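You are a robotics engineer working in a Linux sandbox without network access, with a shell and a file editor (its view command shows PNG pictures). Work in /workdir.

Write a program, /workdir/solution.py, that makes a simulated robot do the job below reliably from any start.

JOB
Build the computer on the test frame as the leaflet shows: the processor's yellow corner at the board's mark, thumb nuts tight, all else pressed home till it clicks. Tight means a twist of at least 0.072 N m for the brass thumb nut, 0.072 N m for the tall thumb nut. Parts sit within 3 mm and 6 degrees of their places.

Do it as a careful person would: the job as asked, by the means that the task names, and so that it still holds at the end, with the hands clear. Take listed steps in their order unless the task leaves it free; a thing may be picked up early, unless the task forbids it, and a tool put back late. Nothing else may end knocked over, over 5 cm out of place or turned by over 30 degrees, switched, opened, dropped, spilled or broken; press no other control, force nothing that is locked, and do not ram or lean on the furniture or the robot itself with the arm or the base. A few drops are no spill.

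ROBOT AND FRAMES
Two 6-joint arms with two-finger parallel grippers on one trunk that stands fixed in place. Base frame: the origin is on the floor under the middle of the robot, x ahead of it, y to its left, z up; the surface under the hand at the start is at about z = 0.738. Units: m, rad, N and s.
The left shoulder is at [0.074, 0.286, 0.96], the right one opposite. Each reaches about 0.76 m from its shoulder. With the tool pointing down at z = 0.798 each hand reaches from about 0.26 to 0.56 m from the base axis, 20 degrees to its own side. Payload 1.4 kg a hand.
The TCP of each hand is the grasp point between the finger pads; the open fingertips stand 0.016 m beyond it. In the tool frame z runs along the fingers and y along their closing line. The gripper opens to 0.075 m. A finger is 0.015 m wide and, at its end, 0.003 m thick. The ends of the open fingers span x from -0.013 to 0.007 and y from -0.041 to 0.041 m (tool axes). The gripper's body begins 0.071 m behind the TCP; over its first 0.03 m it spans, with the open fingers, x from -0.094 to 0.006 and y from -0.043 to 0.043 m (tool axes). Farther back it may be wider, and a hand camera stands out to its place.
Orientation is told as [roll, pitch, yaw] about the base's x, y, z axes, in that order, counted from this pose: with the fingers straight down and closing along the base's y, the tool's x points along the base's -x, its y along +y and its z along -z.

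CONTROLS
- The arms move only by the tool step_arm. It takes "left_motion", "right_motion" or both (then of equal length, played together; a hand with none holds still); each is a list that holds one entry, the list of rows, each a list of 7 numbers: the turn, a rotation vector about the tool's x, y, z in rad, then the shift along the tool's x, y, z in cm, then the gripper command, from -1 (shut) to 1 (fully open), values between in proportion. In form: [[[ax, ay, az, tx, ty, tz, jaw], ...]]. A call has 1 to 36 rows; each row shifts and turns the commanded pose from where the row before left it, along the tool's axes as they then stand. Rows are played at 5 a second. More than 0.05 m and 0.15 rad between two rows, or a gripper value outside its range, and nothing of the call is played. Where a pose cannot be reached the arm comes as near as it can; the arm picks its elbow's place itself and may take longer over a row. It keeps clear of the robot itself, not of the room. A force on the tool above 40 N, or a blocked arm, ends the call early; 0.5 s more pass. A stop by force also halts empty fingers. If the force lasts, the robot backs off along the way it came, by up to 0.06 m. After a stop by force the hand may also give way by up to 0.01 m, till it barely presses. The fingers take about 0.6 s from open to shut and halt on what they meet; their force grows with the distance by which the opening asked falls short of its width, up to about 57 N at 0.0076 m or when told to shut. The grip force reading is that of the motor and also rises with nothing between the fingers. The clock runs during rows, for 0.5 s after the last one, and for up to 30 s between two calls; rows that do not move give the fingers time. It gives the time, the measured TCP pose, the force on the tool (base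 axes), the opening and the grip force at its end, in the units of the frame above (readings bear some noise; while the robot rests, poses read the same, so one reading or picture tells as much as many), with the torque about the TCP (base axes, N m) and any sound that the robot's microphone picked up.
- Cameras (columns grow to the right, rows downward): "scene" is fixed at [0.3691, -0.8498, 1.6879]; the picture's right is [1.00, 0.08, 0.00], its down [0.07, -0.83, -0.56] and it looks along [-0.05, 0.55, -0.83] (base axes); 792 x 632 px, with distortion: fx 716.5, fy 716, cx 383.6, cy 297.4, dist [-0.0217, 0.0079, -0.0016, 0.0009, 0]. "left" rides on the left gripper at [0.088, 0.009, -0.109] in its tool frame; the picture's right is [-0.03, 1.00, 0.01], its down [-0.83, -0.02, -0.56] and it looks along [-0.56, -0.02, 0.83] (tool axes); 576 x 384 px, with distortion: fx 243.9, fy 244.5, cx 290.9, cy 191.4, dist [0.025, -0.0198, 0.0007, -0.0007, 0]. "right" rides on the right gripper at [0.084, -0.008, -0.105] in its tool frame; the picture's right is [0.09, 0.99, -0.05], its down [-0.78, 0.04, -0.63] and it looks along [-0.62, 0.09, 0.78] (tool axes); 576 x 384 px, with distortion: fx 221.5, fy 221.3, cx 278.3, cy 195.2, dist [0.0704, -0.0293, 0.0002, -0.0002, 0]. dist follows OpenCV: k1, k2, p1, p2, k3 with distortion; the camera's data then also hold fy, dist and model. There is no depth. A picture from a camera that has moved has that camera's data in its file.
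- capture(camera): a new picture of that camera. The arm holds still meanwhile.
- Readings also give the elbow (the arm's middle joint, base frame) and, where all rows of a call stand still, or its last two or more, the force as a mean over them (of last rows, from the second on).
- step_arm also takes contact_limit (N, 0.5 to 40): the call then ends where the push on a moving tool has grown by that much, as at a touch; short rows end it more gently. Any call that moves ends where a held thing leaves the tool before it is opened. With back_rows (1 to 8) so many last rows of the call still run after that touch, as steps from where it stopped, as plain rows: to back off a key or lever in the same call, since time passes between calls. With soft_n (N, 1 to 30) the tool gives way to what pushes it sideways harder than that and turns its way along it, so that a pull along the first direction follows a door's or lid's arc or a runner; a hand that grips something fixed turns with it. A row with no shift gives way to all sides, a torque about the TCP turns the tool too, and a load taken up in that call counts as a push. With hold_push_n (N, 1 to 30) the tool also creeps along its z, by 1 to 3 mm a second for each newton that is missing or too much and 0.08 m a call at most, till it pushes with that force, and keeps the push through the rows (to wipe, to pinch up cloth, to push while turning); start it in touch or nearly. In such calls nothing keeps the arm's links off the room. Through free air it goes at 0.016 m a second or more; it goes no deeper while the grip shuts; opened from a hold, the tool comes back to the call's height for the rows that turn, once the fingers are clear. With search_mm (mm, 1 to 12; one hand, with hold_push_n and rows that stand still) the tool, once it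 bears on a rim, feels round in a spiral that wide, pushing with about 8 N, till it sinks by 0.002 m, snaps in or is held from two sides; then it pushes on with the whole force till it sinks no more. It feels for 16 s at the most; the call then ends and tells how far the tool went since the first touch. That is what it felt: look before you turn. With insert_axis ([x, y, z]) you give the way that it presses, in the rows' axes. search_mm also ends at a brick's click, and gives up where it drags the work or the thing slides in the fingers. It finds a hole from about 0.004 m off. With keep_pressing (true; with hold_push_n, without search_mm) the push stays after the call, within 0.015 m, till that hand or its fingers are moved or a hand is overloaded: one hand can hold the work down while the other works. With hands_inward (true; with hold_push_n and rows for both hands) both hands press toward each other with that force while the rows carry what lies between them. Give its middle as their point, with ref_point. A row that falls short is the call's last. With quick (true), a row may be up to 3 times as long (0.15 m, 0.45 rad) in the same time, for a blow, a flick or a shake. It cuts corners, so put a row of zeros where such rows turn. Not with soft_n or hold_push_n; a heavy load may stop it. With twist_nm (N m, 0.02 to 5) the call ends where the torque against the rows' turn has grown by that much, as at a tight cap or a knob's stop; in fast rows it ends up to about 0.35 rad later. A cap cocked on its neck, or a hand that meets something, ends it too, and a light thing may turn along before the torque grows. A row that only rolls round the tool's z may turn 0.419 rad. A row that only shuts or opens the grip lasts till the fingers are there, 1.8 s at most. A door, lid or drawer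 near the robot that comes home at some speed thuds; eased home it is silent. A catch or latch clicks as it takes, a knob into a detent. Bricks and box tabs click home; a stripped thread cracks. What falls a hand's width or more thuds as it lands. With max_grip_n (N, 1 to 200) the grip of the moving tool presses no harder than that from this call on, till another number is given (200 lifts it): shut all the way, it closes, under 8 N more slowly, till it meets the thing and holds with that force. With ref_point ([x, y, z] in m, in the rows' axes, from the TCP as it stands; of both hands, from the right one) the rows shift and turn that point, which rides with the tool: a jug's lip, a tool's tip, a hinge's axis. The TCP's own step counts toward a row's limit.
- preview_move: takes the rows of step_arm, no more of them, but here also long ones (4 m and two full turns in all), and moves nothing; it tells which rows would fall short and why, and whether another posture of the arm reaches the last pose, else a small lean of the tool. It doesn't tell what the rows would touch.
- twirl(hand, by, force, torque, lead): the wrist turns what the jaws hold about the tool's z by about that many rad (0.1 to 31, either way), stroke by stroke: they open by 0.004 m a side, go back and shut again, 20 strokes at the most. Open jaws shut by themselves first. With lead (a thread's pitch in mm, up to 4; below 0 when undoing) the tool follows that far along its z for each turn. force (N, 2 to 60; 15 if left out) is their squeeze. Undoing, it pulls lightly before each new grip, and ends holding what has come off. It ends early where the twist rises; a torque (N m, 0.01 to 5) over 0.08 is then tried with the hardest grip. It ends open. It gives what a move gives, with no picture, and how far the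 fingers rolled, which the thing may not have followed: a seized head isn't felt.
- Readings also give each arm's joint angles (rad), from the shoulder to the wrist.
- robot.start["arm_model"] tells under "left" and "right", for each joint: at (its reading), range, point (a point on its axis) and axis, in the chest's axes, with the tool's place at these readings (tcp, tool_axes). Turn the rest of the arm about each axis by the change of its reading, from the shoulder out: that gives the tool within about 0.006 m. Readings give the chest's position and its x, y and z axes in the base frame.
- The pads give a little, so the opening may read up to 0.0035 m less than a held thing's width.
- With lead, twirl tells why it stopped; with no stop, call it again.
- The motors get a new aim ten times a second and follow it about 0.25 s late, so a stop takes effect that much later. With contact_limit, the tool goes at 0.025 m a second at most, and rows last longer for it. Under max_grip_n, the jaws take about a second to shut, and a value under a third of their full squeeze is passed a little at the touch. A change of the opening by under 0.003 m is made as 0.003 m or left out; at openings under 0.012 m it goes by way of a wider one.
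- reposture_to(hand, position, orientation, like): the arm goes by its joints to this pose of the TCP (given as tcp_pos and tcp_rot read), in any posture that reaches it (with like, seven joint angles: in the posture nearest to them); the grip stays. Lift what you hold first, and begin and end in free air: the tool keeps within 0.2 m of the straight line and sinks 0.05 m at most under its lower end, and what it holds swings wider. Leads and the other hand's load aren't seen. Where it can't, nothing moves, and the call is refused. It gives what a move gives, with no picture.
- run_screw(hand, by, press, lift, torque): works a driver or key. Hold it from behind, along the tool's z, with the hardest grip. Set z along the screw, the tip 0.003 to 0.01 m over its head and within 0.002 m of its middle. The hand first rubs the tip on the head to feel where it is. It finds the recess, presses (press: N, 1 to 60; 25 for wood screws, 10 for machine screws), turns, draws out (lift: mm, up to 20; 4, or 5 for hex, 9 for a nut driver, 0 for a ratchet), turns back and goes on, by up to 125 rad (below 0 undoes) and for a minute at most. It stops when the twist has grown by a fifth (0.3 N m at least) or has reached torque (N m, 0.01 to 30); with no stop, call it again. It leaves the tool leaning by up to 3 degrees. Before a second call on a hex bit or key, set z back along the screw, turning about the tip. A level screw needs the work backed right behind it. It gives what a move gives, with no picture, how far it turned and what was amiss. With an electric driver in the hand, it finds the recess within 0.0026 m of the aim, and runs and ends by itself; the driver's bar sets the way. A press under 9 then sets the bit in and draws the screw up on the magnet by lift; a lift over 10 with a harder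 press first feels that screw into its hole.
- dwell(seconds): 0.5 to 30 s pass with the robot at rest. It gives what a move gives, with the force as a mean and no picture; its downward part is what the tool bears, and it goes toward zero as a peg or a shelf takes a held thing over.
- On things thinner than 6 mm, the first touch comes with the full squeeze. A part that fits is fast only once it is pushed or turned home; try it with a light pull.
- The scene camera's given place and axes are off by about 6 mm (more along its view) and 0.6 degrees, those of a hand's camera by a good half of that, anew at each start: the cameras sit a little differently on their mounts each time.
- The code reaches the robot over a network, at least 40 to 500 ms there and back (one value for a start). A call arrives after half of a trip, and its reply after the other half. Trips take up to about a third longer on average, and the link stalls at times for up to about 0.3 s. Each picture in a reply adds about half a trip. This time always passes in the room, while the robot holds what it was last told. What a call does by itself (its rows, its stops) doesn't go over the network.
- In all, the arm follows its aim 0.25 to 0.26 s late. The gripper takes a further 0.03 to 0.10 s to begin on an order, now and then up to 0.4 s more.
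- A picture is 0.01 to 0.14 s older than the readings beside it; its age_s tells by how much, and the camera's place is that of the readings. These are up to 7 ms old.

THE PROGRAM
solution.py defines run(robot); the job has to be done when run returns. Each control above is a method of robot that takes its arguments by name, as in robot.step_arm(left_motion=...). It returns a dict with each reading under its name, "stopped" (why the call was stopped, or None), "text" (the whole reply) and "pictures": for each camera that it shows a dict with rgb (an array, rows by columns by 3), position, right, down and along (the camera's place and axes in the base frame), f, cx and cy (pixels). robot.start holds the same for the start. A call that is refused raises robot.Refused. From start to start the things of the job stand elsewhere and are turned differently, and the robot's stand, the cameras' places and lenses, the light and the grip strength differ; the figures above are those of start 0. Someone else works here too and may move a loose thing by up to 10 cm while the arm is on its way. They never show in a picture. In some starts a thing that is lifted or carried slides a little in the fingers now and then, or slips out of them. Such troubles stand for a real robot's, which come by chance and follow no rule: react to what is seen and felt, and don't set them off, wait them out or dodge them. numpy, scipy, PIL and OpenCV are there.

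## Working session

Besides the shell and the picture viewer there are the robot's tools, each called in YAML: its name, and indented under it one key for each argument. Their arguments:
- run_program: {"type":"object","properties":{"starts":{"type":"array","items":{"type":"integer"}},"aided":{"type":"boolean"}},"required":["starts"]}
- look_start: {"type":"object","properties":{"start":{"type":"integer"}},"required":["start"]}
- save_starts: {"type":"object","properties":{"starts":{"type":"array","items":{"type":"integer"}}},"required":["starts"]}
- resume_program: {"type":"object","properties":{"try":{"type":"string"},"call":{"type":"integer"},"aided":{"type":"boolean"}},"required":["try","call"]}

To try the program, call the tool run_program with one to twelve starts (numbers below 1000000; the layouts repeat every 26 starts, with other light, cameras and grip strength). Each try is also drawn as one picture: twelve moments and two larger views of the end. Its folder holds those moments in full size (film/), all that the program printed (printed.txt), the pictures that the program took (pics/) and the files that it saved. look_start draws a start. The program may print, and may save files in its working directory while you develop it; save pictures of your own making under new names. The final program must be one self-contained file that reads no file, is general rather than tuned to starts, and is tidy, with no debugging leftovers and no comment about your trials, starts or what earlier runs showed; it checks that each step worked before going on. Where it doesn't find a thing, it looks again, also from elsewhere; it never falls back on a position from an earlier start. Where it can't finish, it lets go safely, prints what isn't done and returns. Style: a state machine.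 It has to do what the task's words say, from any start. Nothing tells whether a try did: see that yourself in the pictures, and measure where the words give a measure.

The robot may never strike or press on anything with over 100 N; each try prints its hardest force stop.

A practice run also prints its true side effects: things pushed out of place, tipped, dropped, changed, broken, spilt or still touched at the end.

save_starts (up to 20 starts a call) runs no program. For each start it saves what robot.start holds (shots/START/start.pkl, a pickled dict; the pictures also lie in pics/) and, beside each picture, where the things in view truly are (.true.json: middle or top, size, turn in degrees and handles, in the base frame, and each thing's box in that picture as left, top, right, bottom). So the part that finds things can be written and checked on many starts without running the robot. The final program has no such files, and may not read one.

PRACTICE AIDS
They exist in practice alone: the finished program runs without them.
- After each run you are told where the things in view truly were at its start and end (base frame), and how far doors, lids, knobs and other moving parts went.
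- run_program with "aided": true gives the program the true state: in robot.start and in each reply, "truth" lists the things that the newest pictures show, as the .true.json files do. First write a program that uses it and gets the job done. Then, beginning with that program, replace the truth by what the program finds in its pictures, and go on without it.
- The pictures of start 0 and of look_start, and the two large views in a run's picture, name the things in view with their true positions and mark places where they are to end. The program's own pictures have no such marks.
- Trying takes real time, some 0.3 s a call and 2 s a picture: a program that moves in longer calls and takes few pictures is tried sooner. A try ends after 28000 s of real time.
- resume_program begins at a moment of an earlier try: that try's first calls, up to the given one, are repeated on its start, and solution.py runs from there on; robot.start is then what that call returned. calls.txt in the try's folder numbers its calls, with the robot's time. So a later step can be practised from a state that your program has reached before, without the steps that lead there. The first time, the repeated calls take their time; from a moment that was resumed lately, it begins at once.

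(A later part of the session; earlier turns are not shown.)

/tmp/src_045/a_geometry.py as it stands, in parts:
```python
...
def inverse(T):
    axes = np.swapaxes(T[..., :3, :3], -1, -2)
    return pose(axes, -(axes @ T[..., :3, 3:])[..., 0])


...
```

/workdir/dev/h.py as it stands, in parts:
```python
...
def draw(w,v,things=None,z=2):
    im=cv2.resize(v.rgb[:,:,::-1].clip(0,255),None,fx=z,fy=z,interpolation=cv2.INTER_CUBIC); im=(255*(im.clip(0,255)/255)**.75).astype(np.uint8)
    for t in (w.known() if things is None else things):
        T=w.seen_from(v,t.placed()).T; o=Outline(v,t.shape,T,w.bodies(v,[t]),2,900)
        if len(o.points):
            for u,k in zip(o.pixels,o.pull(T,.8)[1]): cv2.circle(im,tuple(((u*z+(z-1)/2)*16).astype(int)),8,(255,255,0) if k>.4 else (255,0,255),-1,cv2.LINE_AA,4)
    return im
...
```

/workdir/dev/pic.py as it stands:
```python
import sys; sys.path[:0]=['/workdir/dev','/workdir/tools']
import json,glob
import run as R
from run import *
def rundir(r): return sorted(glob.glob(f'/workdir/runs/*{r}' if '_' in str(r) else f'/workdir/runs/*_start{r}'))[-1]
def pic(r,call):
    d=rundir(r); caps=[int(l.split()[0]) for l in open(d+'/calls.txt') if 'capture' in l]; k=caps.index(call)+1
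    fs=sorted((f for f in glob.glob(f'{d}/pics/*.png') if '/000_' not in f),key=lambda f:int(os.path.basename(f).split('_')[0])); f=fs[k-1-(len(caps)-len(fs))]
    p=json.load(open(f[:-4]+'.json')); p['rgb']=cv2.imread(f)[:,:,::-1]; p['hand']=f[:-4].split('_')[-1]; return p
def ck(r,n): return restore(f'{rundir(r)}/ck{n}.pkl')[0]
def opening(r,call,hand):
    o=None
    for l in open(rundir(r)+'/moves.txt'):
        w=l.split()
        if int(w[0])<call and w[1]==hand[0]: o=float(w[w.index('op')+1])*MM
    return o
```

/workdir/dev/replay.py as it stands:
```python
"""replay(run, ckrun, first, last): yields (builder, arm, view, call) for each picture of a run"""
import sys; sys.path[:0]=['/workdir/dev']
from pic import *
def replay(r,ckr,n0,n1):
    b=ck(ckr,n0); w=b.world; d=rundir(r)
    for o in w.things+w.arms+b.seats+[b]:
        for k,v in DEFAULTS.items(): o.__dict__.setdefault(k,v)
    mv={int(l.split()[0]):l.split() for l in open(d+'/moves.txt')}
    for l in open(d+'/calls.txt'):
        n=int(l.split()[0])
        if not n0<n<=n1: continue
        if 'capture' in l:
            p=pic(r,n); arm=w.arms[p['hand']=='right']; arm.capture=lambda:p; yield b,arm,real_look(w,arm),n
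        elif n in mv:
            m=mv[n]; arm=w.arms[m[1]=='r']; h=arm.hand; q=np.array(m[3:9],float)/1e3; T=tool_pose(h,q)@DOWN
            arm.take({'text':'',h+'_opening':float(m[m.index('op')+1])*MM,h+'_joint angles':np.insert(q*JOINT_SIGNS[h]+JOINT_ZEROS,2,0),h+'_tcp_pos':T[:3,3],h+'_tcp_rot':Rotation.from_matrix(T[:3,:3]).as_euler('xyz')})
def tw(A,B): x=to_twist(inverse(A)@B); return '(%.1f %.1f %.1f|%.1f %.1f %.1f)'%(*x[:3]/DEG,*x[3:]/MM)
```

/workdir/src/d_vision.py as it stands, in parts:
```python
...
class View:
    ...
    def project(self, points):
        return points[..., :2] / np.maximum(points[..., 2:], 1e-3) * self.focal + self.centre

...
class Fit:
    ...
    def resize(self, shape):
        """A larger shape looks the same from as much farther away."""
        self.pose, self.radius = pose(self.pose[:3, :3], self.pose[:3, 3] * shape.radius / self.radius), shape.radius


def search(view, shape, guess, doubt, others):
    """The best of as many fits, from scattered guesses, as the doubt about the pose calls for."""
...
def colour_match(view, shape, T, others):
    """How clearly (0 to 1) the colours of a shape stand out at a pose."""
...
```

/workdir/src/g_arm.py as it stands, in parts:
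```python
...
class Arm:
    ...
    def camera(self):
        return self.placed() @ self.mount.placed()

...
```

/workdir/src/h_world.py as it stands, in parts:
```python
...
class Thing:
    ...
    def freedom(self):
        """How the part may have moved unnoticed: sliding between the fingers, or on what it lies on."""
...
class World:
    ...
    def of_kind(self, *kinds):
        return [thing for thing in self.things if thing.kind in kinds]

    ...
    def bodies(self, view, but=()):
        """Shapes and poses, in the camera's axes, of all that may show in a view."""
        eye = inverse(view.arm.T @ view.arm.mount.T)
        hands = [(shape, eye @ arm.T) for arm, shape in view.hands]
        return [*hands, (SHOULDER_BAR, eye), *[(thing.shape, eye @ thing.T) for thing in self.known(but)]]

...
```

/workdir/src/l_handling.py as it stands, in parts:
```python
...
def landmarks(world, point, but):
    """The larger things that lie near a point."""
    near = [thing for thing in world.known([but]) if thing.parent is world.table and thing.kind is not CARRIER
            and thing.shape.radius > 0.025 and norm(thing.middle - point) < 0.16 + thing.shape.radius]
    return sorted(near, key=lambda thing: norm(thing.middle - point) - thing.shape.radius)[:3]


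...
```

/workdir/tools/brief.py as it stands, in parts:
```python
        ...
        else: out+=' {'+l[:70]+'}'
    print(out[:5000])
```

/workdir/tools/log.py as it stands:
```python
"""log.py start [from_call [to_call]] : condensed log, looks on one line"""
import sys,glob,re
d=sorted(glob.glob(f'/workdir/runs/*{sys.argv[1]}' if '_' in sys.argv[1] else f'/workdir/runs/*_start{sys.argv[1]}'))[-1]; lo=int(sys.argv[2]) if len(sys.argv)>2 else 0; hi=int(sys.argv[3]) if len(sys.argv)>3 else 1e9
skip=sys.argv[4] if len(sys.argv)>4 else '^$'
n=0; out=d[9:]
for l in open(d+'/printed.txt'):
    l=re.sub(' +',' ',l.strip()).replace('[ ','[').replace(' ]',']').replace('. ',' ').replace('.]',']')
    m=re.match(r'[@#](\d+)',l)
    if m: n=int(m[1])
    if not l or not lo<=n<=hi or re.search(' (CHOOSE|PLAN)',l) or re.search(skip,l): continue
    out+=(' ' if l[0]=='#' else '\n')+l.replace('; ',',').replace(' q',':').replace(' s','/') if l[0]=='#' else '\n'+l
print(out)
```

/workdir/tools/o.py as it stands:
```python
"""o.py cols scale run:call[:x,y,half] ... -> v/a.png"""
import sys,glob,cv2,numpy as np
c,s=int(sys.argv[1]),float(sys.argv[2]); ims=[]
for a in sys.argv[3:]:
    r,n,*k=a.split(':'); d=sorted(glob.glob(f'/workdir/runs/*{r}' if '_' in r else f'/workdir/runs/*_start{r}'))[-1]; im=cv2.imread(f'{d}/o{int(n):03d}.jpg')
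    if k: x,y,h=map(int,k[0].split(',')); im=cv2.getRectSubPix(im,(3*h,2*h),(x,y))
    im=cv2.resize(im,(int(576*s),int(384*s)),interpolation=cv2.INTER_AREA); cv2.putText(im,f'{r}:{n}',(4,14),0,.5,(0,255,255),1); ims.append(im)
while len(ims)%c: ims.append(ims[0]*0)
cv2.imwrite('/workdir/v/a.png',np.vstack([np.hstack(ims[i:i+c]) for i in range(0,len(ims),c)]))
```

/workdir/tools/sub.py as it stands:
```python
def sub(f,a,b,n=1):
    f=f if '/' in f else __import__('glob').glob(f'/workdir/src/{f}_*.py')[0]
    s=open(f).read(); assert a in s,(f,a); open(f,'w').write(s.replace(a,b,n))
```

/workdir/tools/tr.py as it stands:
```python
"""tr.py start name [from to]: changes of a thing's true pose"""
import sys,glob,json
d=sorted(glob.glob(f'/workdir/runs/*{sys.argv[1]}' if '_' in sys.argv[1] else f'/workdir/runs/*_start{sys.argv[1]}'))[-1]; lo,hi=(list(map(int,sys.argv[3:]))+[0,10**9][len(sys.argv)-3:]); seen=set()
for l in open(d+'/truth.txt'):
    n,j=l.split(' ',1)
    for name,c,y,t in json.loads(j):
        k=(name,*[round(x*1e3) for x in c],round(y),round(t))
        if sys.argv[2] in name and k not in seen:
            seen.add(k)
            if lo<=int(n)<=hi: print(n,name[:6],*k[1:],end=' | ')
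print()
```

```bash
cd /workdir; sed -i 's/print(out\[:5000\])/print(out[:9000])/' tools/brief.py; python tools/brief.py 265 289; python tools/brief.py 280 | sed -n '/fan gu/,$p'; python tools/brief.py 264 | sed -n '/coolin/,$p'
```

```text
053_start265
t0 : SURV@2 {scale 0.942 missing []}
t153 mainbo: TAKE@71 6.1 R40[30,74,21]= hcinf INSE@87 pk(1.4) CHEC@98 s(0°,0.5,0.7)
t200 brass : FIND@99 {found [ 190. -365. 738.] up [ 1. -0. -0.] w0.60 c253} TAKE@103 6.9 R0[0,0,10]_R-45[0,0,14]= hc503 SET_@114 TAKE@125 2.0 R-45[0,0,14]= hc503 INSE@138 pk(7.9,7.9) {witness 2.9} pk(10x:8.7,9,8.6,8.7,2.7) CHEC@195 s(2°,0.5,2.4) TIGH@196 {stroke right 0.0 200.0} {twist 7.2 0.235} CHEC@287 s(0°,0.4,0.4) FIND@288 {found [435. 75. 743.] up [ 0. -0. -1.] w0.49 c83} {plan: no way brings the brass thumb nut to its seat} RECO@296 FIND@300 {found [438. 73. 739.] up [1. 0. 0.] w0.67 c564} TAKE@304 2.0 R-45[0,0,14]= hc564 INSE@324 pk(8.3,8.4) {witness 4.9} pk(15x:8.5,8.4,8.6,8.3,2.3) CHEC@400 s(3°,0.9,2.8) TIGH@401 {stroke right 0.0 200.0} {twist 7.2 0.256} CHEC@496 s(1°,0.1,1.0) FIND@497 {found [442. 140. 739.] up [ 1. -0. 0.] w0.60 c313} TAKE@503 5.8 L-85[0,0,14]_R55[0,0,14]= hc447 SET_@514 TAKE@523 2.6 R55[0,0,14]= hc447 INSE@541 pk(3.1) CHEC@552 s(3°,1.1,2.1) TIGH@553 {stroke right 10.0 200.0} {twist 7.2 0.198} CHEC@654 s(0°,0.9,0.3) FIND@655 {found [608. 142. 739.] up [1. 0. 0.] w0.53 c464} TAKE@660 8.0 L0[0,0,10]_R55[0,0,14]= hc464 SET_@674 TAKE@684 2.8 R55[0,0,14]= hc464 INSE@700 pk(9.8,3.6) CHEC@715 s(0°,0.9,2.6) TIGH@716 {stroke right 20.0 160.0} {twist 7.6 0.171} CHEC@819 s(0°,0.2,1.2)
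t1414 proces: TAKE@820 1.0 R-10[0,0,1]= hc558 INSE@837 pk(0) CHEC@848 s(1°,0.2,-0.1)
t1447 storag: TAKE@849 2.3 R-10[0,0,10]= hcinf INSE@865 pk(0.6) <snap> F15.0 CHEC@884
t1494 heat s: TAKE@884 0.0 R0[0,0,22]= hcinf INSE@905 pk(-0.1) CHEC@917 s(2°,1.6,1.8)
t1532 tall t: FIND@918 {found [ 222. -283. 739.] up [ 1. -0. -0.] w0.31 c148} TAKE@922 8.0 R65[0,0,30]=~21 {take: the jaws stopped at 0.0 mm on the tall thumb nut} RECO@940 FIND@945 {found [ 206. -292. 739.] up [ 1. -0. -0.] w0.26 c370} TAKE@949 9.9 R0[0,0,18]_R-45[0,0,30]=~14 {take: the jaws stopped at 0.0 mm on the tall thumb nut} RECO@968 FIND@973 {found [ 199. -284. 739.] up [ 1. -0. 0.] w0.20 c180} TAKE@981 3.4 R55[0,0,30]= {take: the jaws stopped at 0.0 mm on the tall thumb nut} RECO@999 FIND@1004 {found [ 207. -333. 739.] up [ 1. 0. -0.] w0.23 c363} TAKE@1008 5.3 R-115[0,0,30]_R-45[0,0,30]= {take: the jaws stopped at 0.0 mm on the tall thumb nut} RECO@1027 FIND@1032 {found [ 274. -474. 739.] up [ 1. -0. 0.] w0.34 c216} TAKE@1036 2.2 R55[0,0,30]= hc604 INSE@1056 pk(9.5,9.5) {witness 3.2} pk(10x:9.8,9.4,9.5,9.3,2.1) CHEC@1115 s(1°,0.9,2.3) TIGH@1116 {stroke right 0.0 200.0} {twist 7.2 0.152} CHEC@1226 s(1°,0.1,0.4) FIND@1227 {found [387. 43. 740.] up [1. 0. 0.] w0.59 c422} TAKE@1231 2.4 L60[0,0,30]= hc422 INSE@1248 pk(2.6) CHEC@1258 s(1°,1.5,2.4) TIGH@1259 {stroke right 10.0 200.0} {twist 7.2 0.219} CHEC@1368 s(0°,0.2,0.5)
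t2251 coolin: TAKE@1369 0.1 R0[0,0,8]= hcinf INSE@1380 pk(-1.8) <snap> F15.0 CHEC@1398
t2286 fan gu: TAKE@1398 0.0 R0[0,0,8]= hcinf INSE@1409 pk(4.9,1.5) <snap> F20.0 CHEC@1430
t2326 boot s: TAKE@1430 2.5 R0[0,0,33]_R0[0,0,33]= {loose 68.9 0.3 12.5} hcinf SET_@1447
t2370 memory: TAKE@1461 1.4 R5[0,0,25]= {loose 68.9 -0.0 12.6} hc322 INSE@1476 pk(3) <snap> F20.0 CHEC@1493 TAKE@1493 0.0 R0[0,0,23]= {take: the memory module lies otherwise than was thought} TAKE@1495 0.2 R0[0,0,23]= {take: the memory module is not where it was} RECO@1497 FIND@1503 {found [ 398. -442. 753.] up [-0. 0. 1.] w0.62 c173} TAKE@1507 0.1 R-10[0,0,23]= {loose 75.4 0.7 11.5} hc190 INSE@1521 pk(1.6) <snap> F20.0 CHEC@1539
t2490 boot s: TAKE@1539 0.0 R0[0,0,33]= hcinf INSE@1553 pk(9.2,8.7) {witness 5.3} pk(8.7) <snap> F20.0 CHEC@1584
t2543 networ: TAKE@1584 7.3 R120[4,26,22]=L50[0,-5,36]= hc4580 HAND@1602 INSE@1620 pk(6.1,5.8) {witness 4.3} pk(1.8) <snap', 'stopped in row 1 (left hand): the arm was blocked; t> {insert: the left arm was stopped: stopped in row 1 (left hand): the ar} F20.0 RECO@1646 CHEC@1656 TIDY@1656 FINI@1656 {All parts are fitted.} {END @1659 t2666 real3026}
053_start289
t0 : SURV@2 {scale 0.943 missing []}
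t143 mainbo: TAKE@70 7.6 L40[0,-36,6]= hcinf INSE@86 pk(11.2,11.5) {witness 1.7} pk(10.7,0.8) CHEC@114 s(0°,0.7,0.4)
t213 brass : FIND@115 {found [353. 153. 746.] up [ 1. 0. -0.] w0.67 c468} TAKE@121 2.1 L-45[0,0,14]= {take: no clear way for the left hand} RECO@121 FIND@125 {found [353. 153. 746.] up [ 1. 0. -0.] w0.68 c482} TAKE@129 2.1 L-45[0,0,14]= hc482 INSE@143 pk(8.5,8.7) {witness 3.0} pk(10x:9.8,9.2,9.4,3.7,2.7) CHEC@202 s(3°,1.2,3.4) TIGH@203 {stroke left 0.0 200.0} {twist 7.2 0.213} CHEC@302 s(1°,0.2,0.4) FIND@303 {found [313. 168. 746.] up [1. 0. 0.] w0.48 c620} TAKE@307 4.9 L-90[0,0,14]_L-45[0,0,14]= hc620 SET_@320 TAKE@329 2.0 L-45[0,0,14]= hc620 INSE@345 pk(2.6) CHEC@356 s(2°,0.6,2.9) TIGH@357 {stroke right 10.0 200.0} {twist 7.2 0.209} CHEC@457 s(0°,0.3,0.4) FIND@458 {found [453. 274. 745.] up [1. 0. 0.] w0.68 c627} TAKE@463 5.6 L-70[0,0,14]_R55[0,0,14]= hc627 SET_@476 TAKE@488 2.3 R55[0,0,14]= {take: the brass thumb nut is not where it was} RECO@491 FIND@496 {found [400. -78. 745.] up [ 1. -0. 0.] w0.57 c387} TAKE@500 2.4 R55[0,0,14]= {take: the brass thumb nut is not where it was} RECO@503 FIND@508 {found [400. -78. 745.] up [ 1. -0. 0.] w0.60 c386} TAKE@512 3.0 R60[0,0,14]= {take: the brass thumb nut is not where it was} RECO@515 FIND@520 {found [400. -77. 745.] up [1. 0. 0.] w0.59 c390} TAKE@524 3.1 R60[0,0,14]= {take: the brass thumb nut is not where it was} RECO@527 FIND@532 {found [400. -77. 745.] up [ 1. -0. 0.] w0.60 c393} TAKE@536 4.9 R55[0,0,14]= {take: the brass thumb nut is not where it was} RECO@539 FIND@545 {found [400. -77. 745.] up [ 1. -0. 0.] w0.60 c386} TAKE@549 4.9 R55[0,0,14]= {take: the brass thumb nut is not where it was} RECO@552 FIND@557 {found [400. -78. 745.] up [ 1. -0. 0.] w0.60 c401} TAKE@561 5.3 R60[0,0,14]= {take: the brass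 thumb nut is not where it was} RECO@564 {END @569 t1049 real1003}
t2660 fan gu: TAKE@1700 1.3 R40[0,0,8]= hcinf INSE@1715 pk(5.8,5.2) {witness 2.6} pk(2.1) F24.0 CHEC@1745 s(0°,0.5,2.2) PRES@1746 {presser L 30.0 0.0 0.9} <snap> F20.0 CHEC@1763
t2749 boot s: TAKE@1763 3.5 R40[0,0,33]_L0[0,0,33]= {loose 75.6 1.0 8.1} hcinf SET_@1780 {slide R 45.0 50.0 [ -19.9 60. -103.9] inf 4.8 1.0}
t2790 slotte: SLID@1789
t2818 memory: TAKE@1808 12.5 R30[0,0,23]=L-55[45,0,25]=R120[-48,0,16]=L15[0,0,25]= {loose 72.6 -0.2 13.9} hc511 HAND@1825 HAND@1844 <thud, thud, thud, thud', 'stopped in row 1 (right hand): the> {hand_over: the left arm was stopped: stopped in row 1 (right hand): th} RECO@1862 FIND@1872 SURV@1880 {scale 0.925 missing ['memory module']} {slide R 30.0 20.0 [ -1.3 -82.8 40.2] 4.7 2.9 1.3}
t3035 slotte: SLID@1942 {slide L 20.0 7.6 [-37. -11.9 12.4] inf 0.8 5.9}
t3089 mainbo: SLID@1959 {slide: no clear way for the left hand} RECO@1961 {END @1965 t3134 real3690}
t2609 coolin: TAKE@1601 2.1 R40[0,0,8]= hcinf INSE@1622 pk(0.4) <snap> F24.0 CHEC@1647
t2668 fan gu: TAKE@1647 1.7 R45[0,0,8]= hcinf INSE@1664 pk(2.4) <snap> F24.0 CHEC@1685
t2714 boot s: TAKE@1685 4.0 R-10[0,0,33]_R40[0,0,33]= {loose 71.9 2.2 11.7} hcinf SET_@1705 {slide R 25.0 50.0 [-19.9 17. -29.4] 16.3 2.4 0.5}
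t2756 slotte: SLID@1714 <stopped in row 1 (right hand): the held thing left the tool;> {slide: the right arm was stopped: stopped in row 1 (right hand): the h} RECO@1728
t2786 memory: TAKE@1736 7.2 R35[-45,0,25]= {loose 67.1 0.6 11.6} hc829 INSE@1753 pk(11.3,11) {witness 3.2} pk(26x:10.9,10.8,10.8,10.3,10.1) {insert: the memory module does not go into its seat} RECO@1844 INSE@1852 pk(9.3,9.2) {witness 3.2} pk(26x:9.2,8.8,8.8,5.4,5.7) {insert: the memory module does not go into its seat} RECO@1945 HAND@1953 HAND@1969 INSE@1993 pk(6.6,7.2) {witness 3.5} pk(12x:7.3,7.1,7.1,7,3.2) CHEC@2054 s(1°,1.7,1.8) PRES@2055 {presser R 40.0 0.0 3.7} <snap> F24.0 CHEC@2073 {slide R 30.0 50.0 [-19.9 17. -29.4] 4.7 1.7 0.6}
t3274 slotte: SLID@2073 {slide: the slotted stand lies otherwise than was thought}
t3278 memory: TAKE@2075 9.3 R-40[25,0,23]=L50[-25,0,23]= {take: the memory module lies otherwise than was thought} {slide R 30.0 50.0 [-19.9 17. -29.4] 4.7 1.6 0.6}
t3284 slotte: SLID@2077
t3306 memory: TAKE@2093 9.1 R30[0,0,23]=L-40[48,0,16]=R40[0,0,23]= {loose 66.9 0.8 7.1} hc164 HAND@2116 HAND@2137 INSE@2164 pk(2.6) <snap> F20.0 CHEC@2186
t3431 boot s: TAKE@2186 1.5 R40[0,0,33]= hcinf INSE@2201 pk(10,10.1) {witness 6.2} pk(8) <snap> F20.0 CHEC@2232
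t3492 networ: TAKE@2232 7.8 R-110[4,26,22]=L20[0,-5,36]= hc8341 HAND@2254 <stopped in row 5 (right hand): the held thing left the tool;> {hand_over: the right arm was stopped: stopped in row 5 (right hand): t} RECO@2255 FIND@2260 {found [ 437. -298. 755.] up [ 1. 0.1 -0. ] w0.71 c2903} TAKE@2264 8.2 R-70[4,26,22]=L20[0,-5,36]=~7 hc2903 HAND@2283 INSE@2306 pk(0.9) <snap> F24.0 CHEC@2326 TIDY@2326 {slide L 50.0 21.5 [-48.3 65.3 -66. ] inf 0.0 2.1}
t3633 mainbo: SLID@2326 TIDY@2344 FINI@2344 {All parts are fitted.} {END @2348 t3671 real5075}
```

```bash
cd /workdir && python tools/log.py 289 486 504; python tools/o.py 3 0.37 289:491 289:503 289:539 265:920 265:922 265:1036
```

```text
runs/053_start289 #488 l brass:75/3
@488 t789 real842 TAKE brass thumb nut 2.3 R55[0,0,14]= #491 r mainb:70/15,proce:59/1,stora:45/6,brass NO:34/1
take: the brass thumb nut is not where it was
@491 t803 real851 RECOVER brass thumb nut #496 l mainb:70/9
@496 t816 real858 FIND brass thumb nut
found [400 -78 745] up [1 -0 0] w0.57 c387
@500 t825 real865 TAKE brass thumb nut 2.4 R55[0,0,14]= #503 r mainb:71/8,proce:59/2,stora:44/2,brass NO:32/2
take: the brass thumb nut is not where it was
@503 t841 real874 RECOVER brass thumb nut[ WARN:0@0.029] global loadsave.cpp:275 findDecoder imread_('/workdir/runs/053_start265/o920.jpg'): can't open/read file: check file path/integrity
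Traceback (most recent call last):
  File "/workdir/tools/o.py", line 7, in <module>
    im=cv2.resize(im,(int(576*s),int(384*s)),interpolation=cv2.INTER_AREA); cv2.putText(im,f'{r}:{n}',(4,14),0,.5,(0,255,255),1); ims.append(im)
cv2.error: OpenCV(4.12.0) /io/opencv/modules/imgproc/src/resize.cpp:4208: error: (-215:Assertion failed) !ssize.empty() in function 'resize'
```

View /workdir/v/a.png

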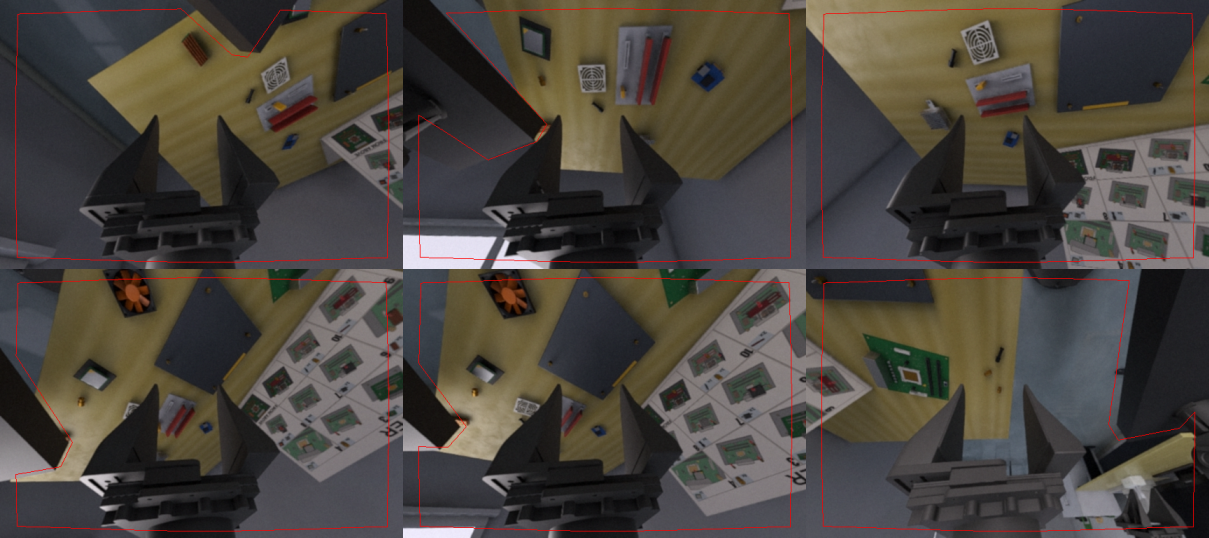

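```bash
cd /workdir && cat tools/raw.py tools/o.py | head -30; python - <<'E'
import sys; sys.path[:0]=['/workdir/dev']
from pic import *
a=cv2.imread(rundir(289)+'/o491.jpg'); r=cv2.resize(pic(289,491)['rgb'][:,:,::-1],None,fx=2,fy=2,interpolation=cv2.INTER_CUBIC)
top=np.hstack([a[150:534,300:876],r[150:534,300:876]])
bot=np.hstack([pic(265,n)['rgb'][:,:,::-1] for n in (920,1036)])
cv2.imwrite('v/a.png',np.vstack([top,bot]))
E
```

```text
"""raw.py cols scale run:call[:x,y,half] ... (x,y,half in overlay pixels) -> v/a.png"""
import sys; sys.path[:0]=['/workdir/dev']
from pic import *
c,s=int(sys.argv[1]),float(sys.argv[2]); ims=[]
for a in sys.argv[3:]:
    r,n,*k=a.split(':'); im=cv2.resize(View(pic(r,int(n)),1,None).rgb[:,:,::-1].clip(0,255),None,fx=2,fy=2,interpolation=cv2.INTER_CUBIC); im=(255*(im.clip(0,255)/255)**.75).astype(np.uint8)
    if k: x,y,h=map(int,k[0].split(',')); im=cv2.getRectSubPix(im,(3*h,2*h),(x,y))
    im=cv2.resize(im,(int(576*s),int(384*s)),interpolation=cv2.INTER_AREA if im.shape[1]>576*s else cv2.INTER_CUBIC); cv2.putText(im,f'{r}:{n}',(4,14),0,.5,(0,255,255),1); ims.append(im)
while len(ims)%c: ims.append(ims[0]*0)
cv2.imwrite('/workdir/v/a.png',np.vstack([np.hstack(ims[i:i+c]) for i in range(0,len(ims),c)]))
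"""o.py cols scale run:call[:x,y,half] ... -> v/a.png"""
import sys,glob,cv2,numpy as np
c,s=int(sys.argv[1]),float(sys.argv[2]); ims=[]
for a in sys.argv[3:]:
    r,n,*k=a.split(':'); d=sorted(glob.glob(f'/workdir/runs/*{r}' if '_' in r else f'/workdir/runs/*_start{r}'))[-1]; im=cv2.imread(f'{d}/o{int(n):03d}.jpg')
    if k: x,y,h=map(int,k[0].split(',')); im=cv2.getRectSubPix(im,(3*h,2*h),(x,y))
    im=cv2.resize(im,(int(576*s),int(384*s)),interpolation=cv2.INTER_AREA); cv2.putText(im,f'{r}:{n}',(4,14),0,.5,(0,255,255),1); ims.append(im)
while len(ims)%c: ims.append(ims[0]*0)
cv2.imwrite('/workdir/v/a.png',np.vstack([np.hstack(ims[i:i+c]) for i in range(0,len(ims),c)]))
```

View /workdir/v/a.png

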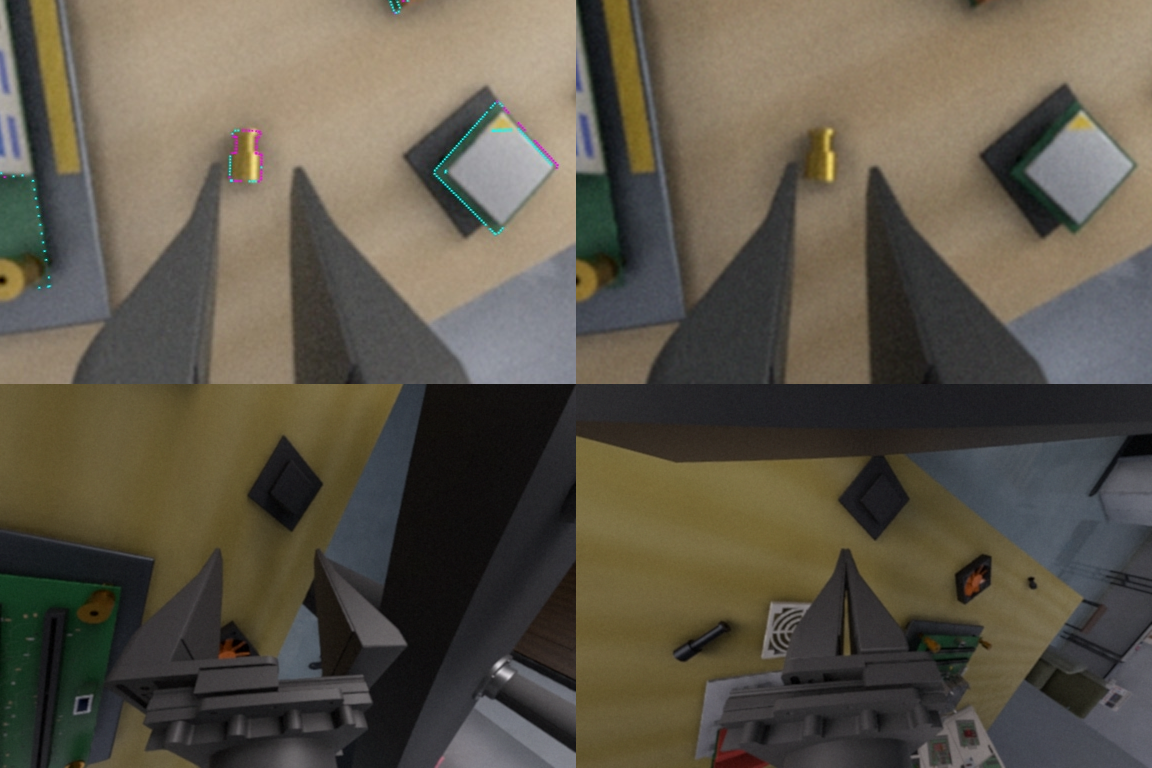

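```bash
cd /workdir && sed -n '1,64p;84,250p;335,358p' src/d_vision.py
```

```text
# ---------------------------------------------------------------------------------------------
# Pictures, and fitting a shape's edges to them
# ---------------------------------------------------------------------------------------------

def colour_features(rgb):
    r, g, b = np.moveaxis(np.log(np.maximum(rgb, 0) + np.float32(8)), -1, 0)
    return np.stack([np.log(np.maximum(rgb, 0).mean(-1) + np.float32(8)), r - g, b - g], -1)


class View:
    """An undistorted picture. Poses handed to its methods are in the camera's axes.

    tint is the camera's colour cast; wood is the table's colour as last seen, if it has been."""

    def __init__(self, picture, tint, wood):
        self.focal = np.array([picture["f"], picture["fy"]])
        self.centre = np.array([picture["cx"], picture["cy"]])
        self.size = np.array(picture["rgb"].shape[1::-1])
        lens = np.array([[self.focal[0], 0, self.centre[0]], [0, self.focal[1], self.centre[1]], [0, 0, 1]])
        u, v = cv2.initUndistortRectifyMap(lens, np.array(picture["dist"]), None, lens,
                                           tuple(map(int, self.size)), cv2.CV_32FC1)
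        self.rgb = cv2.remap(np.float32(picture["rgb"] / tint), u, v, cv2.INTER_CUBIC, borderMode=cv2.BORDER_REPLICATE)
        self.valid = np.pad(((u > 3) & (v > 4) & (u < self.size[0] - 4) & (v < self.size[1] - 4))[3:-3, 3:-3], 3)
        self.features = colour_features(cv2.GaussianBlur(self.rgb, (0, 0), 0.6))
        some = self.features[10:260:3, ::3].reshape(-1, 3)
        if wood is None:
            warmth = some[:, 1] - some[:, 2]
            wood = np.median(some[warmth > 0.6 * np.percentile(warmth, 90)], 0)
        wooden = some[(abs(some - wood)[:, 1:] < 0.12).all(1)]
        self.wood = np.median(wooden, 0) if len(wooden) > 1500 else wood
        self.palette = np.array(list(PALETTE.values()), np.float32)
        self.palette[:, 0] += self.wood[0]
        self.palette[0, :3] = self.wood

    def project(self, points):
        return points[..., :2] / np.maximum(points[..., 2:], 1e-3) * self.focal + self.centre

    def rays(self, pixels):
        flat = (pixels - self.centre) / self.focal
        return np.concatenate([flat, np.ones_like(flat[..., :1])], -1)

    def cells(self, pixels):
        """Row and column indices of pixels, kept within the picture."""
        whole = np.clip(pixels + 0.5, 0, self.size - 1).astype(int)
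        return whole[..., 1], whole[..., 0]

    def sample(self, pixels):
        return cv2.remap(self.rgb, pixels.astype(np.float32), None, cv2.INTER_LINEAR,
                         borderMode=cv2.BORDER_REPLICATE)

    def odds(self, features, material):
        """Likelihood of colours under a material, against a colour that may be anything."""
        entry = self.palette[material]
        distance = sum(np.square((features[..., k] - entry[..., k]) / entry[..., k + 3]) for k in range(3))
        return 0.12 / entry[..., 3:].prod(-1) / np.square(np.square(1 + distance / 5))

    def likeness(self, features, material):
        return np.log(self.odds(features, material))

    def wooden(self, features):
        return (abs(features - self.wood + (0.1, 0, 0.02)) < (0.6, 0.08, 0.09)).all(-1)

            near = np.flatnonzero(middle @ middle - np.square(directions @ middle) < shape.radius ** 2)
            if len(near):
                nearness, met = shape.cast(inverse(T)[:3, 3], rays[near] @ T[:3, :3])
                nearer = nearness > nearest[near]
                k = near[nearer]
                nearest[k], body[k], face[k] = nearness[nearer], number, met[nearer]
                material[k] = shape.material[met[nearer]]
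        return tuple(a.reshape(pixels.shape[:-1]) for a in (body, face, material))


class Outline:
    """Points on the edges of a shape that show in a view, each with the picture's edges near it."""

    def __init__(self, view, shape, T, others, reach, limit=450):
        self.view = view
        self.spread_points(shape, T, limit)
        if len(self.points):
            self.keep_clear_points(shape, T, others)
        if len(self.points):
            self.find_edges(reach)

    def select(self, keep):
        for name in ("points", "pixels", "normals", "edge", "along"):
            setattr(self, name, getattr(self, name)[keep])

    def spread_points(self, shape, T, limit):
        view = self.view
        front = (shape.normals @ inverse(T)[:3, 3] > shape.offsets)[shape.sides]
        edges = np.flatnonzero((front.any(1) & shape.sharp) | (front[:, 0] != front[:, 1]))
        ends = apply(T, shape.ends[edges])
        ahead = ends[:, :, 2].min(1) > 0.01
        edges, ends = edges[ahead], ends[ahead]
        spans = np.diff(view.project(ends), axis=1)[:, 0]
        lengths = np.minimum(norm(spans), 500)
        total = np.cumsum(lengths)
        self.spacing = max(1.5, lengths.sum() / (2 * limit))
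        stations = np.arange(self.spacing / 2, lengths.sum(), self.spacing)
        k = np.minimum(np.searchsorted(total, stations), len(edges) - 1)
        share = 1 - (total[k] - stations) / lengths[k]
        self.along = share * ends[k, 0, 2] / (share * ends[k, 0, 2] + (1 - share) * ends[k, 1, 2])
        self.edge = edges[k]
        a, b = shape.ends[self.edge, 0], shape.ends[self.edge, 1]
        self.points = a + (b - a) * self.along[:, None]
        self.pixels = view.project(apply(T, self.points))
        self.normals = unit(spans[k]) @ np.array([[0, 1.0], [-1.0, 0]])
        self.select(view.valid[view.cells(self.pixels)])

    def keep_clear_points(self, shape, T, others):
        """Drop points that are hidden, lie on a seam, or have another edge right beside them."""
        probes = self.pixels[:, None] + np.array([-1.9, -0.15, 0.15, 1.9])[:, None] * self.normals[:, None]
        body, face, material = self.view.cast([(shape, T), *others], probes)
        face = np.where(body == 0, face, 0)
        own = (body == 0) & (shape.owner[face] == shape.owner[shape.sides[self.edge, :1]])
        alike = material[:, 1] == material[:, 2]
        flush = (body[:, 1] == body[:, 2]) & ((shape.normals[face[:, 1]] * shape.normals[face[:, 2]]).sum(1) > 0.8)
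        clean = (material[:, 0] == material[:, 1]) & (material[:, 2] == material[:, 3])
        broad = (face[:, 0] == face[:, 1]) & (face[:, 2] == face[:, 3])
        keep = (own[:, 1] | own[:, 2]) & clean & ~(alike & (flush | ~broad))
        self.select(keep)
        self.materials = material[keep, 1:3]
        self.outward = own[keep, 1].astype(float) - own[keep, 2]
        self.trust = np.where(alike[keep] | (self.materials == MATERIAL["mirror"]).any(1), 0.25, 1.0)

    def find_edges(self, reach):
        """The few likeliest edges across each point: their offsets (px) and how well they suit."""
        view = self.view
        offsets = np.arange(-int(reach) - 3, int(reach) + 4)
        line = self.pixels[:, None] + offsets[:, None] * self.normals[:, None]
        beside = (self.normals @ np.array([[0, 1.0], [-1.0, 0]]))[:, None]
        rgb = (view.sample(line - beside) + view.sample(line) + view.sample(line + beside)) / 3
        slope = norm(rgb[:, 2:] - rgb[:, :-2])
        before, here, after = slope[:, :-2], slope[:, 1:-1], slope[:, 2:]
        features = colour_features(rgb)
        one, other = (view.likeness(features, self.materials[:, k, None]) for k in (0, 1))
        leaning = np.clip(one - other, -3, 3)
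        suits = 1 / (1 + np.exp(leaning[:, 4:] - leaning[:, :-4]))
        for side in (one[:, :-4], other[:, 4:]):
            suits *= 0.3 + 0.7 / (1 + np.exp(-side - 1))
        contrast = here / (rgb[:, 2:-2].mean(-1) + 25)
        merit = suits * contrast ** 2 / (contrast ** 2 + 0.15 ** 2) * ((here >= before) & (here > after))
        place = offsets[2:-2] + np.clip(0.5 * (after - before) / np.maximum(2 * here - before - after, 1e-6), -1, 1)
        best = np.argsort(-merit, axis=1)[:, :4]
        self.offsets, self.merit = np.take_along_axis(place, best, 1), np.take_along_axis(merit, best, 1)

    def pull(self, T, blur):
        """How far the picture's edges lie from the points at pose T (px), and how sure each is."""
        moved = ((self.view.project(apply(T, self.points)) - self.pixels) * self.normals).sum(1)
        misses = self.offsets - moved[:, None]
        votes = self.merit * np.exp(-0.5 * np.square(misses / blur))
        total = votes.sum(1)
        return (votes * misses).sum(1) / (total + 1e-9), total / (total + 0.15)

    def motion(self, T):
        """Pixels that each point moves across its edge for a twist of the shape in its own axes."""
        seen = apply(T, self.points)
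        across = self.normals * self.view.focal / seen[:, 2:]
        direction = np.c_[across, -(across * seen[:, :2]).sum(1) / seen[:, 2]] @ T[:3, :3]
        return np.c_[np.cross(self.points, direction), direction]

    def weights(self, sure):
        """Points on one edge err together, so a long edge counts for little more than a short one."""
        company = np.minimum(np.bincount(self.edge, sure)[self.edge], 50 / self.spacing)
        return sure * self.trust / (0.3 ** 2 + company * 0.2 ** 2)

    def equations(self, T, blur):
        """Normal equations for a twist of the pose. The outline as a whole may look a little fat or thin."""
        miss, sure = self.pull(T, blur)
        rows = np.c_[self.motion(T), self.outward]
        weighted = rows.T * self.weights(sure) / max(1.0, blur)
        H, g = weighted @ rows, weighted @ miss
        link = H[:6, 6] / (H[6, 6] + 1 / 0.2 ** 2)
        return H[:6, :6] - np.outer(link, H[6, :6]), g[:6] - link * g[6]

    def agreement(self, T):
        """Share of the outline that the picture bears out."""
        return float(self.pull(T, 0.8)[1] @ self.trust / (self.trust.sum() + 2))


class Fit:
    """Pose of a shape in a view, refined from a guess with a given spread (covariance of its twist)."""

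    def __init__(self, view, shape, guess, spread, others=(), reaches=(8, 4, 2)):
        self.pose, self.information, self.quality, self.length = guess, np.zeros((6, 6)), 0.0, 0.0
        self.gradient, self.radius = np.zeros(6), shape.radius
        prior = np.linalg.inv(spread)
        for reach in reaches:
            self.outline = Outline(view, shape, self.pose, others, reach, 450 if reach < 4 else 250)
            if len(self.outline.points) < 6:
                return
            for blur in np.geomspace(0.6 * reach, max(0.2 * reach, 0.6), 5):
                H, g = self.outline.equations(self.pose, blur)
                step = np.linalg.solve(H + prior, g - prior @ to_twist(inverse(guess) @ self.pose))
                self.pose = self.pose @ from_twist(step)
        self.information, self.gradient = H, g - H @ step
        self.quality = self.outline.agreement(self.pose)
        self.length = self.outline.trust.sum() * self.outline.spacing

    def resize(self, shape):
        """A larger shape looks the same from as much farther away."""
        self.pose, self.radius = pose(self.pose[:3, :3], self.pose[:3, 3] * shape.radius / self.radius), shape.radius


def search(view, shape, guess, doubt, others):
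    """The best of as many fits, from scattered guesses, as the doubt about the pose calls for."""
    middle = adjoint(shift(-shape.middle)) @ doubt @ adjoint(shift(-shape.middle)).T
    astray = np.sqrt(np.trace(middle[3:, 3:]) + np.trace(middle[:3, :3]) * shape.radius ** 2 / 3)
    pixels = astray * view.focal[0] / max(norm(apply(guess, shape.middle[None])[0]), 0.05)
    reaches = [reach for reach in (20, 10) if reach < 2.5 * pixels] + [5, 3, 2]
    scatter = np.random.default_rng(0).normal(size=(int(min(pixels, 16)), 6)) @ np.linalg.cholesky(doubt).T
    best = Fit(view, shape, guess, doubt, others, reaches)
    for twist in scatter[2:]:
        if best.quality > 0.6 or not best.length:
            break
        fit = Fit(view, shape, guess @ from_twist(0.8 * twist), doubt, others, reaches)
        best = max(best, fit, key=lambda f: f.quality)
    return best


# ---------------------------------------------------------------------------------------------
# Spotting a part anywhere on the table by the pattern of its colours
# ---------------------------------------------------------------------------------------------

CELLS, SPAN = 20, 1.25
ELEVATIONS = np.array([24, 31, 40, 50, 62, 78]) * DEG


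def square_grid(count):
def pixels_around(view, shape, T):
    """A square of pixels that covers a shape and its surroundings."""
    corners = np.clip(view.project(apply(T, shape.corners)), 0, view.size)
    middle, half = (corners.max(0) + corners.min(0)) / 2, np.ptp(corners, axis=0) / 2 + 1
    return (middle + square_grid(48) * half).reshape(48, 48, 2)


def colour_match(view, shape, T, others):
    """How clearly (0 to 1) the colours of a shape stand out at a pose."""
    pixels, materials = pixels_around(view, shape, T), telling_materials(shape)
    body, _, material = view.cast([(shape, T), *others], pixels)
    counted = cv2.dilate(np.uint8(body == 0), np.ones((9, 9))) * view.valid[view.cells(pixels)] * (material != MATERIAL["mirror"])
    labels = (material[..., None] == materials) & (body == 0)[..., None]
    weights = contrast_weights(labels.reshape(48 * 48, -1), counted.ravel())
    return float(weights.ravel() @ memberships(view, view.features[view.cells(pixels)], materials).ravel())


def lookalike_evidence(view, shape, poses, others):
    """Log likelihoods of poses with much the same outline, from the pixels at which they differ."""
    pixels = pixels_around(view, shape, poses[0])
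    materials = np.array([view.cast([(shape, T), *others], pixels)[2] for T in poses])
    differing = (materials != materials[0]).any(0) & view.valid[view.cells(pixels)]
    likeness = np.clip(view.likeness(view.features[view.cells(pixels[differing])], materials[:, differing]), -2, 2)
    return likeness.sum(1) * min(np.prod(pixels[1, 1] - pixels[0, 0]), 1)
```

```bash
cd /workdir && cat > /tmp/a.py <<'E'
import sys; sys.path[:0]=['/workdir/dev']
from replay import *
for r,n0,n1 in [(289,488,491),(289,500,503),(289,536,539),(289,463,466),(265,1495,1497),(265,922,927),(265,981,986),(265,1036,1039),(265,1231,1234)]:
  for b,arm,v,n in replay(r,r,n0,n1):
    w=b.world; t=b.thing
    for l in landmarks(w,t.middle,t): real_track(w,v,l)
    ok=real_track(w,v,t); f=w.last[0]
    print(r,n,t.kind.name,ok,'q%.2f l%.0f c%.2f'%(f.quality,f.length,colour_match(v,t.shape,f.pose,w.bodies(v,[t]))))
E
python /tmp/a.py; grep -h "NO" runs/053_*/printed.txt | grep -o "[a-z ]* NO q[0-9]*" | sort | uniq -c | awk '{printf "%s ", $0}' | tr -s ' ' | sed 's/NO q//g'; grep -n "PALETTE = " -A12 src/b_solids.py
```

```text
289 491 brass thumb nut False q0.34 l82 c0.42
289 503 brass thumb nut False q0.36 l82 c0.41
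289 539 brass thumb nut False q0.36 l84 c0.41
289 465 brass thumb nut True q0.74 l106 c0.54
265 1497 memory module False q0.30 l317 c0.00
265 924 tall thumb nut True q0.64 l69 c0.33
265 983 tall thumb nut True q0.46 l99 c0.42
265 1038 tall thumb nut True q0.80 l110 c0.57
 1 brass 30 2 brass 32 3 brass 34 1 brass 35 1 brass 36 2 l brass 40 1 memor 30 1 memor 32 1 memor 35 1 memor 39 1 r tall 38 1 slott 39 1 tall 33 1 test 24 2 test 26 2 test 27 2 test 28 1 test 29 1 test 30 3 test 31 4 test 32 1 test 33 2 test 36 8:PALETTE = {
9-    "table": (0.00, 0.11, -0.33, 0.30, 0.035, 0.05),
10-    "green": (-0.72, -0.70, -0.36, 0.30, 0.28, 0.13),
11-    "black": (-1.20, 0.00, 0.00, 0.40, 0.08, 0.12),
12-    "slate": (-0.65, -0.05, 0.06, 0.28, 0.07, 0.10),
13-    "white": (0.15, 0.01, -0.01, 0.30, 0.06, 0.09),
14-    "grey": (-0.15, 0.00, 0.04, 0.30, 0.07, 0.09),
15-    "steel": (-0.10, -0.01, 0.00, 0.42, 0.08, 0.12),
16-    "fins": (-0.40, 0.00, 0.00, 0.42, 0.08, 0.12),
17-    "mirror": (-0.45, -0.10, -0.20, 0.55, 0.35, 0.20),
18-    "yellow": (-0.15, 0.25, -1.08, 0.32, 0.09, 0.28),
19-    "gold": (-0.35, 0.22, -0.95, 0.40, 0.10, 0.28),
20-    "orange": (-0.25, 0.62, -0.62, 0.35, 0.12, 0.22),
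```

```bash
cd /workdir && python - <<'E'
import sys; sys.path[:0]=['/workdir/tools']
from sub import sub
sub('c','[rod(0, 0, 28, (0, 2.6), "black"), rod(0, 0, 16, (2.6, 11.1), "black")]','[box(28, 28, (0, 2.6), "black"), box(14, 14, (2.6, 11.1), "black")]')
sub('h','''        if fit.quality < 0.4:
            return False''','''        if fit.quality + (0.4 * max(colour_match(view, shape, fit.pose, others), 0) if thing.kind in NUTS else 0) < 0.4:
            return False''')
E
cat > /tmp/a.py <<'E'
import sys; sys.path[:0]=['/workdir/dev']
from replay import *
import re
ims=[]
for r in ('053_start265','053_start264','053_start280','048_start260'):
  n0=int(re.search(r'@(\d+) .* TAKE proc',open(rundir(r)+'/printed.txt').read())[1]); k=0
  for b,arm,v,n in replay(r,r,n0,n0+8):
    w=b.world; t=b.thing; c=w.of_kind(CARRIER)[0]
    for l in landmarks(w,t.middle,t): real_track(w,v,l)
    ok=real_track(w,v,t); k+=1
    if k==1:
        T=inverse(v.arm.camera().T)@c.T; f=Fit(v,c.shape,T,c.freedom(),w.bodies(v,[c])); print(r,tw(T,f.pose),round(f.quality,2))
        im=draw(w,v,[c]); p=v.project(T[:3,3])*2; ims.append(cv2.getRectSubPix(im,(290,290),tuple(p)))
cv2.imwrite('v/a.png',np.hstack(ims))
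E
python /tmp/a.py
```

```text
053_start265 (0.0 -0.2 -0.2|-0.5 0.3 -0.1) 0.84
053_start264 (-0.0 -0.6 -5.0|-0.7 -0.6 -0.6) 0.39
053_start280 (0.3 -0.2 23.4|2.6 4.2 0.0) 0.55
048_start260 (-0.2 -1.2 -0.4|-2.0 2.7 -0.4) 0.5
```

View /workdir/v/a.png

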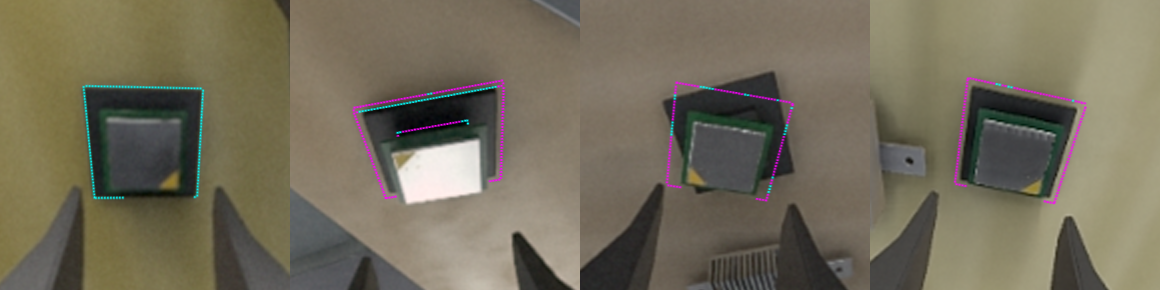

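```bash
cd /workdir && python tools/log.py 264 1705 1790 | cut -c1-260 | head -34;  python tools/tr.py 264 peck 1790 2056 | cut -c1-3000
```

```text
runs/053_start264 #1705 r boot:62/3
held [-0.1 0.2 -0.8] cinf
@1705 t2742 real3320 SET_DOWN boot stick #1707 r netwo -,boot:66/3 #1714 r boot:73/3
slide R 25.0 50.0 [-19.9 17 -29.4] 16.3 2.4 0.5
@1714 t2756 real3334 SLIDE slotted stand #1716 r netwo -,slott:56/39 #1719 r/lott:52/8 #1722 r/lott:50/50
!! 1728 ['stopped in row 1 (right hand): the held thing left the tool; the commanded pose is now the measured one']
slide: the right arm was stopped: stopped in row 1 (right hand): the held thing left the tool; the commanded pose is now the measured one
@1728 t2774 real3346 RECOVER slotted stand #1734 r mainb:63/3 #1736 r/lott:63/1114
@1736 t2786 real3354 TAKE memory module 7.2 R35[-45,0,25]= #1738 r/lott:65/24,netwo:68/7,memor:78/3 #1740 r/lott:67/10,memor:75/3 #1742 r/lott:70/3,memor:67/5 #1749 r memor:68/13
loose 67.1 0.6 11.6 #1753 r memor:69/2
held [-0.8 -1.7 -2] c829
@1753 t2811 real3374 INSERT memory module #1755 r mainb:63/4,test:69/9,memor:68/13 #1757 r mainb:62/3,test:66/5,memor:66/22 #1760 r mainb:62/8,test:65/3,memor:61/10
peck 0.0 0.0 [-10.4 -15.2 -5.4 0.2 -1.4 11.3] #1763 r mainb:63/2,test:66/4,memor:61/6
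peck -0.0 0.0 [-11 -19.1 -7.9 2.9 -1.2 11]
witness 3.2 #1768 l mainb:63/0,test:68/30,memor NO:32/16 #1769 r mainb:62/1,test:66/10,memor:61/5
peck 0.0 -0.0 [-8.5 -21.9 -10 2.1 -1.3 10.9] #1772 r mainb:62/1,test:65/3,memor:63/5
peck 0.0 0.0 [-7.8 -24.5 -10.8 2.8 -1.2 10.8] #1775 r mainb:62/3,test:65/2,memor:63/9
peck -0.0 -0.0 [-5.9 -19.1 -9.7 1 -1.3 10.8] #1778 r mainb:62/1,test:66/0,memor:60/11
peck 0.0 -0.0 [-5.9 -9.5 -8.5 -0.5 -1.3 11.1] #1781 r mainb:61/2,test:67/1,memor:63/8
peck -0.1 0.4 [-1 -16.1 -15.1 1.6 -0.9 10.8] #1784 r mainb:62/1,test:66/2,memor:63/6
peck -0.3 -0.6 [-4.8 -17.9 -10.1 1.8 -1.2 10.8] #1787 r mainb:61/1,test:67/1,memor:62/7
peck 0.7 0.3 [-0.6 -15.9 -15.8 1.6 -1 10.8] #1790 r mainb:62/1,test:65/2,memor:62/6
peck -0.8 0.3 [-1.1 -18.8 -12.3 1.2 -1.1 10.7]
```

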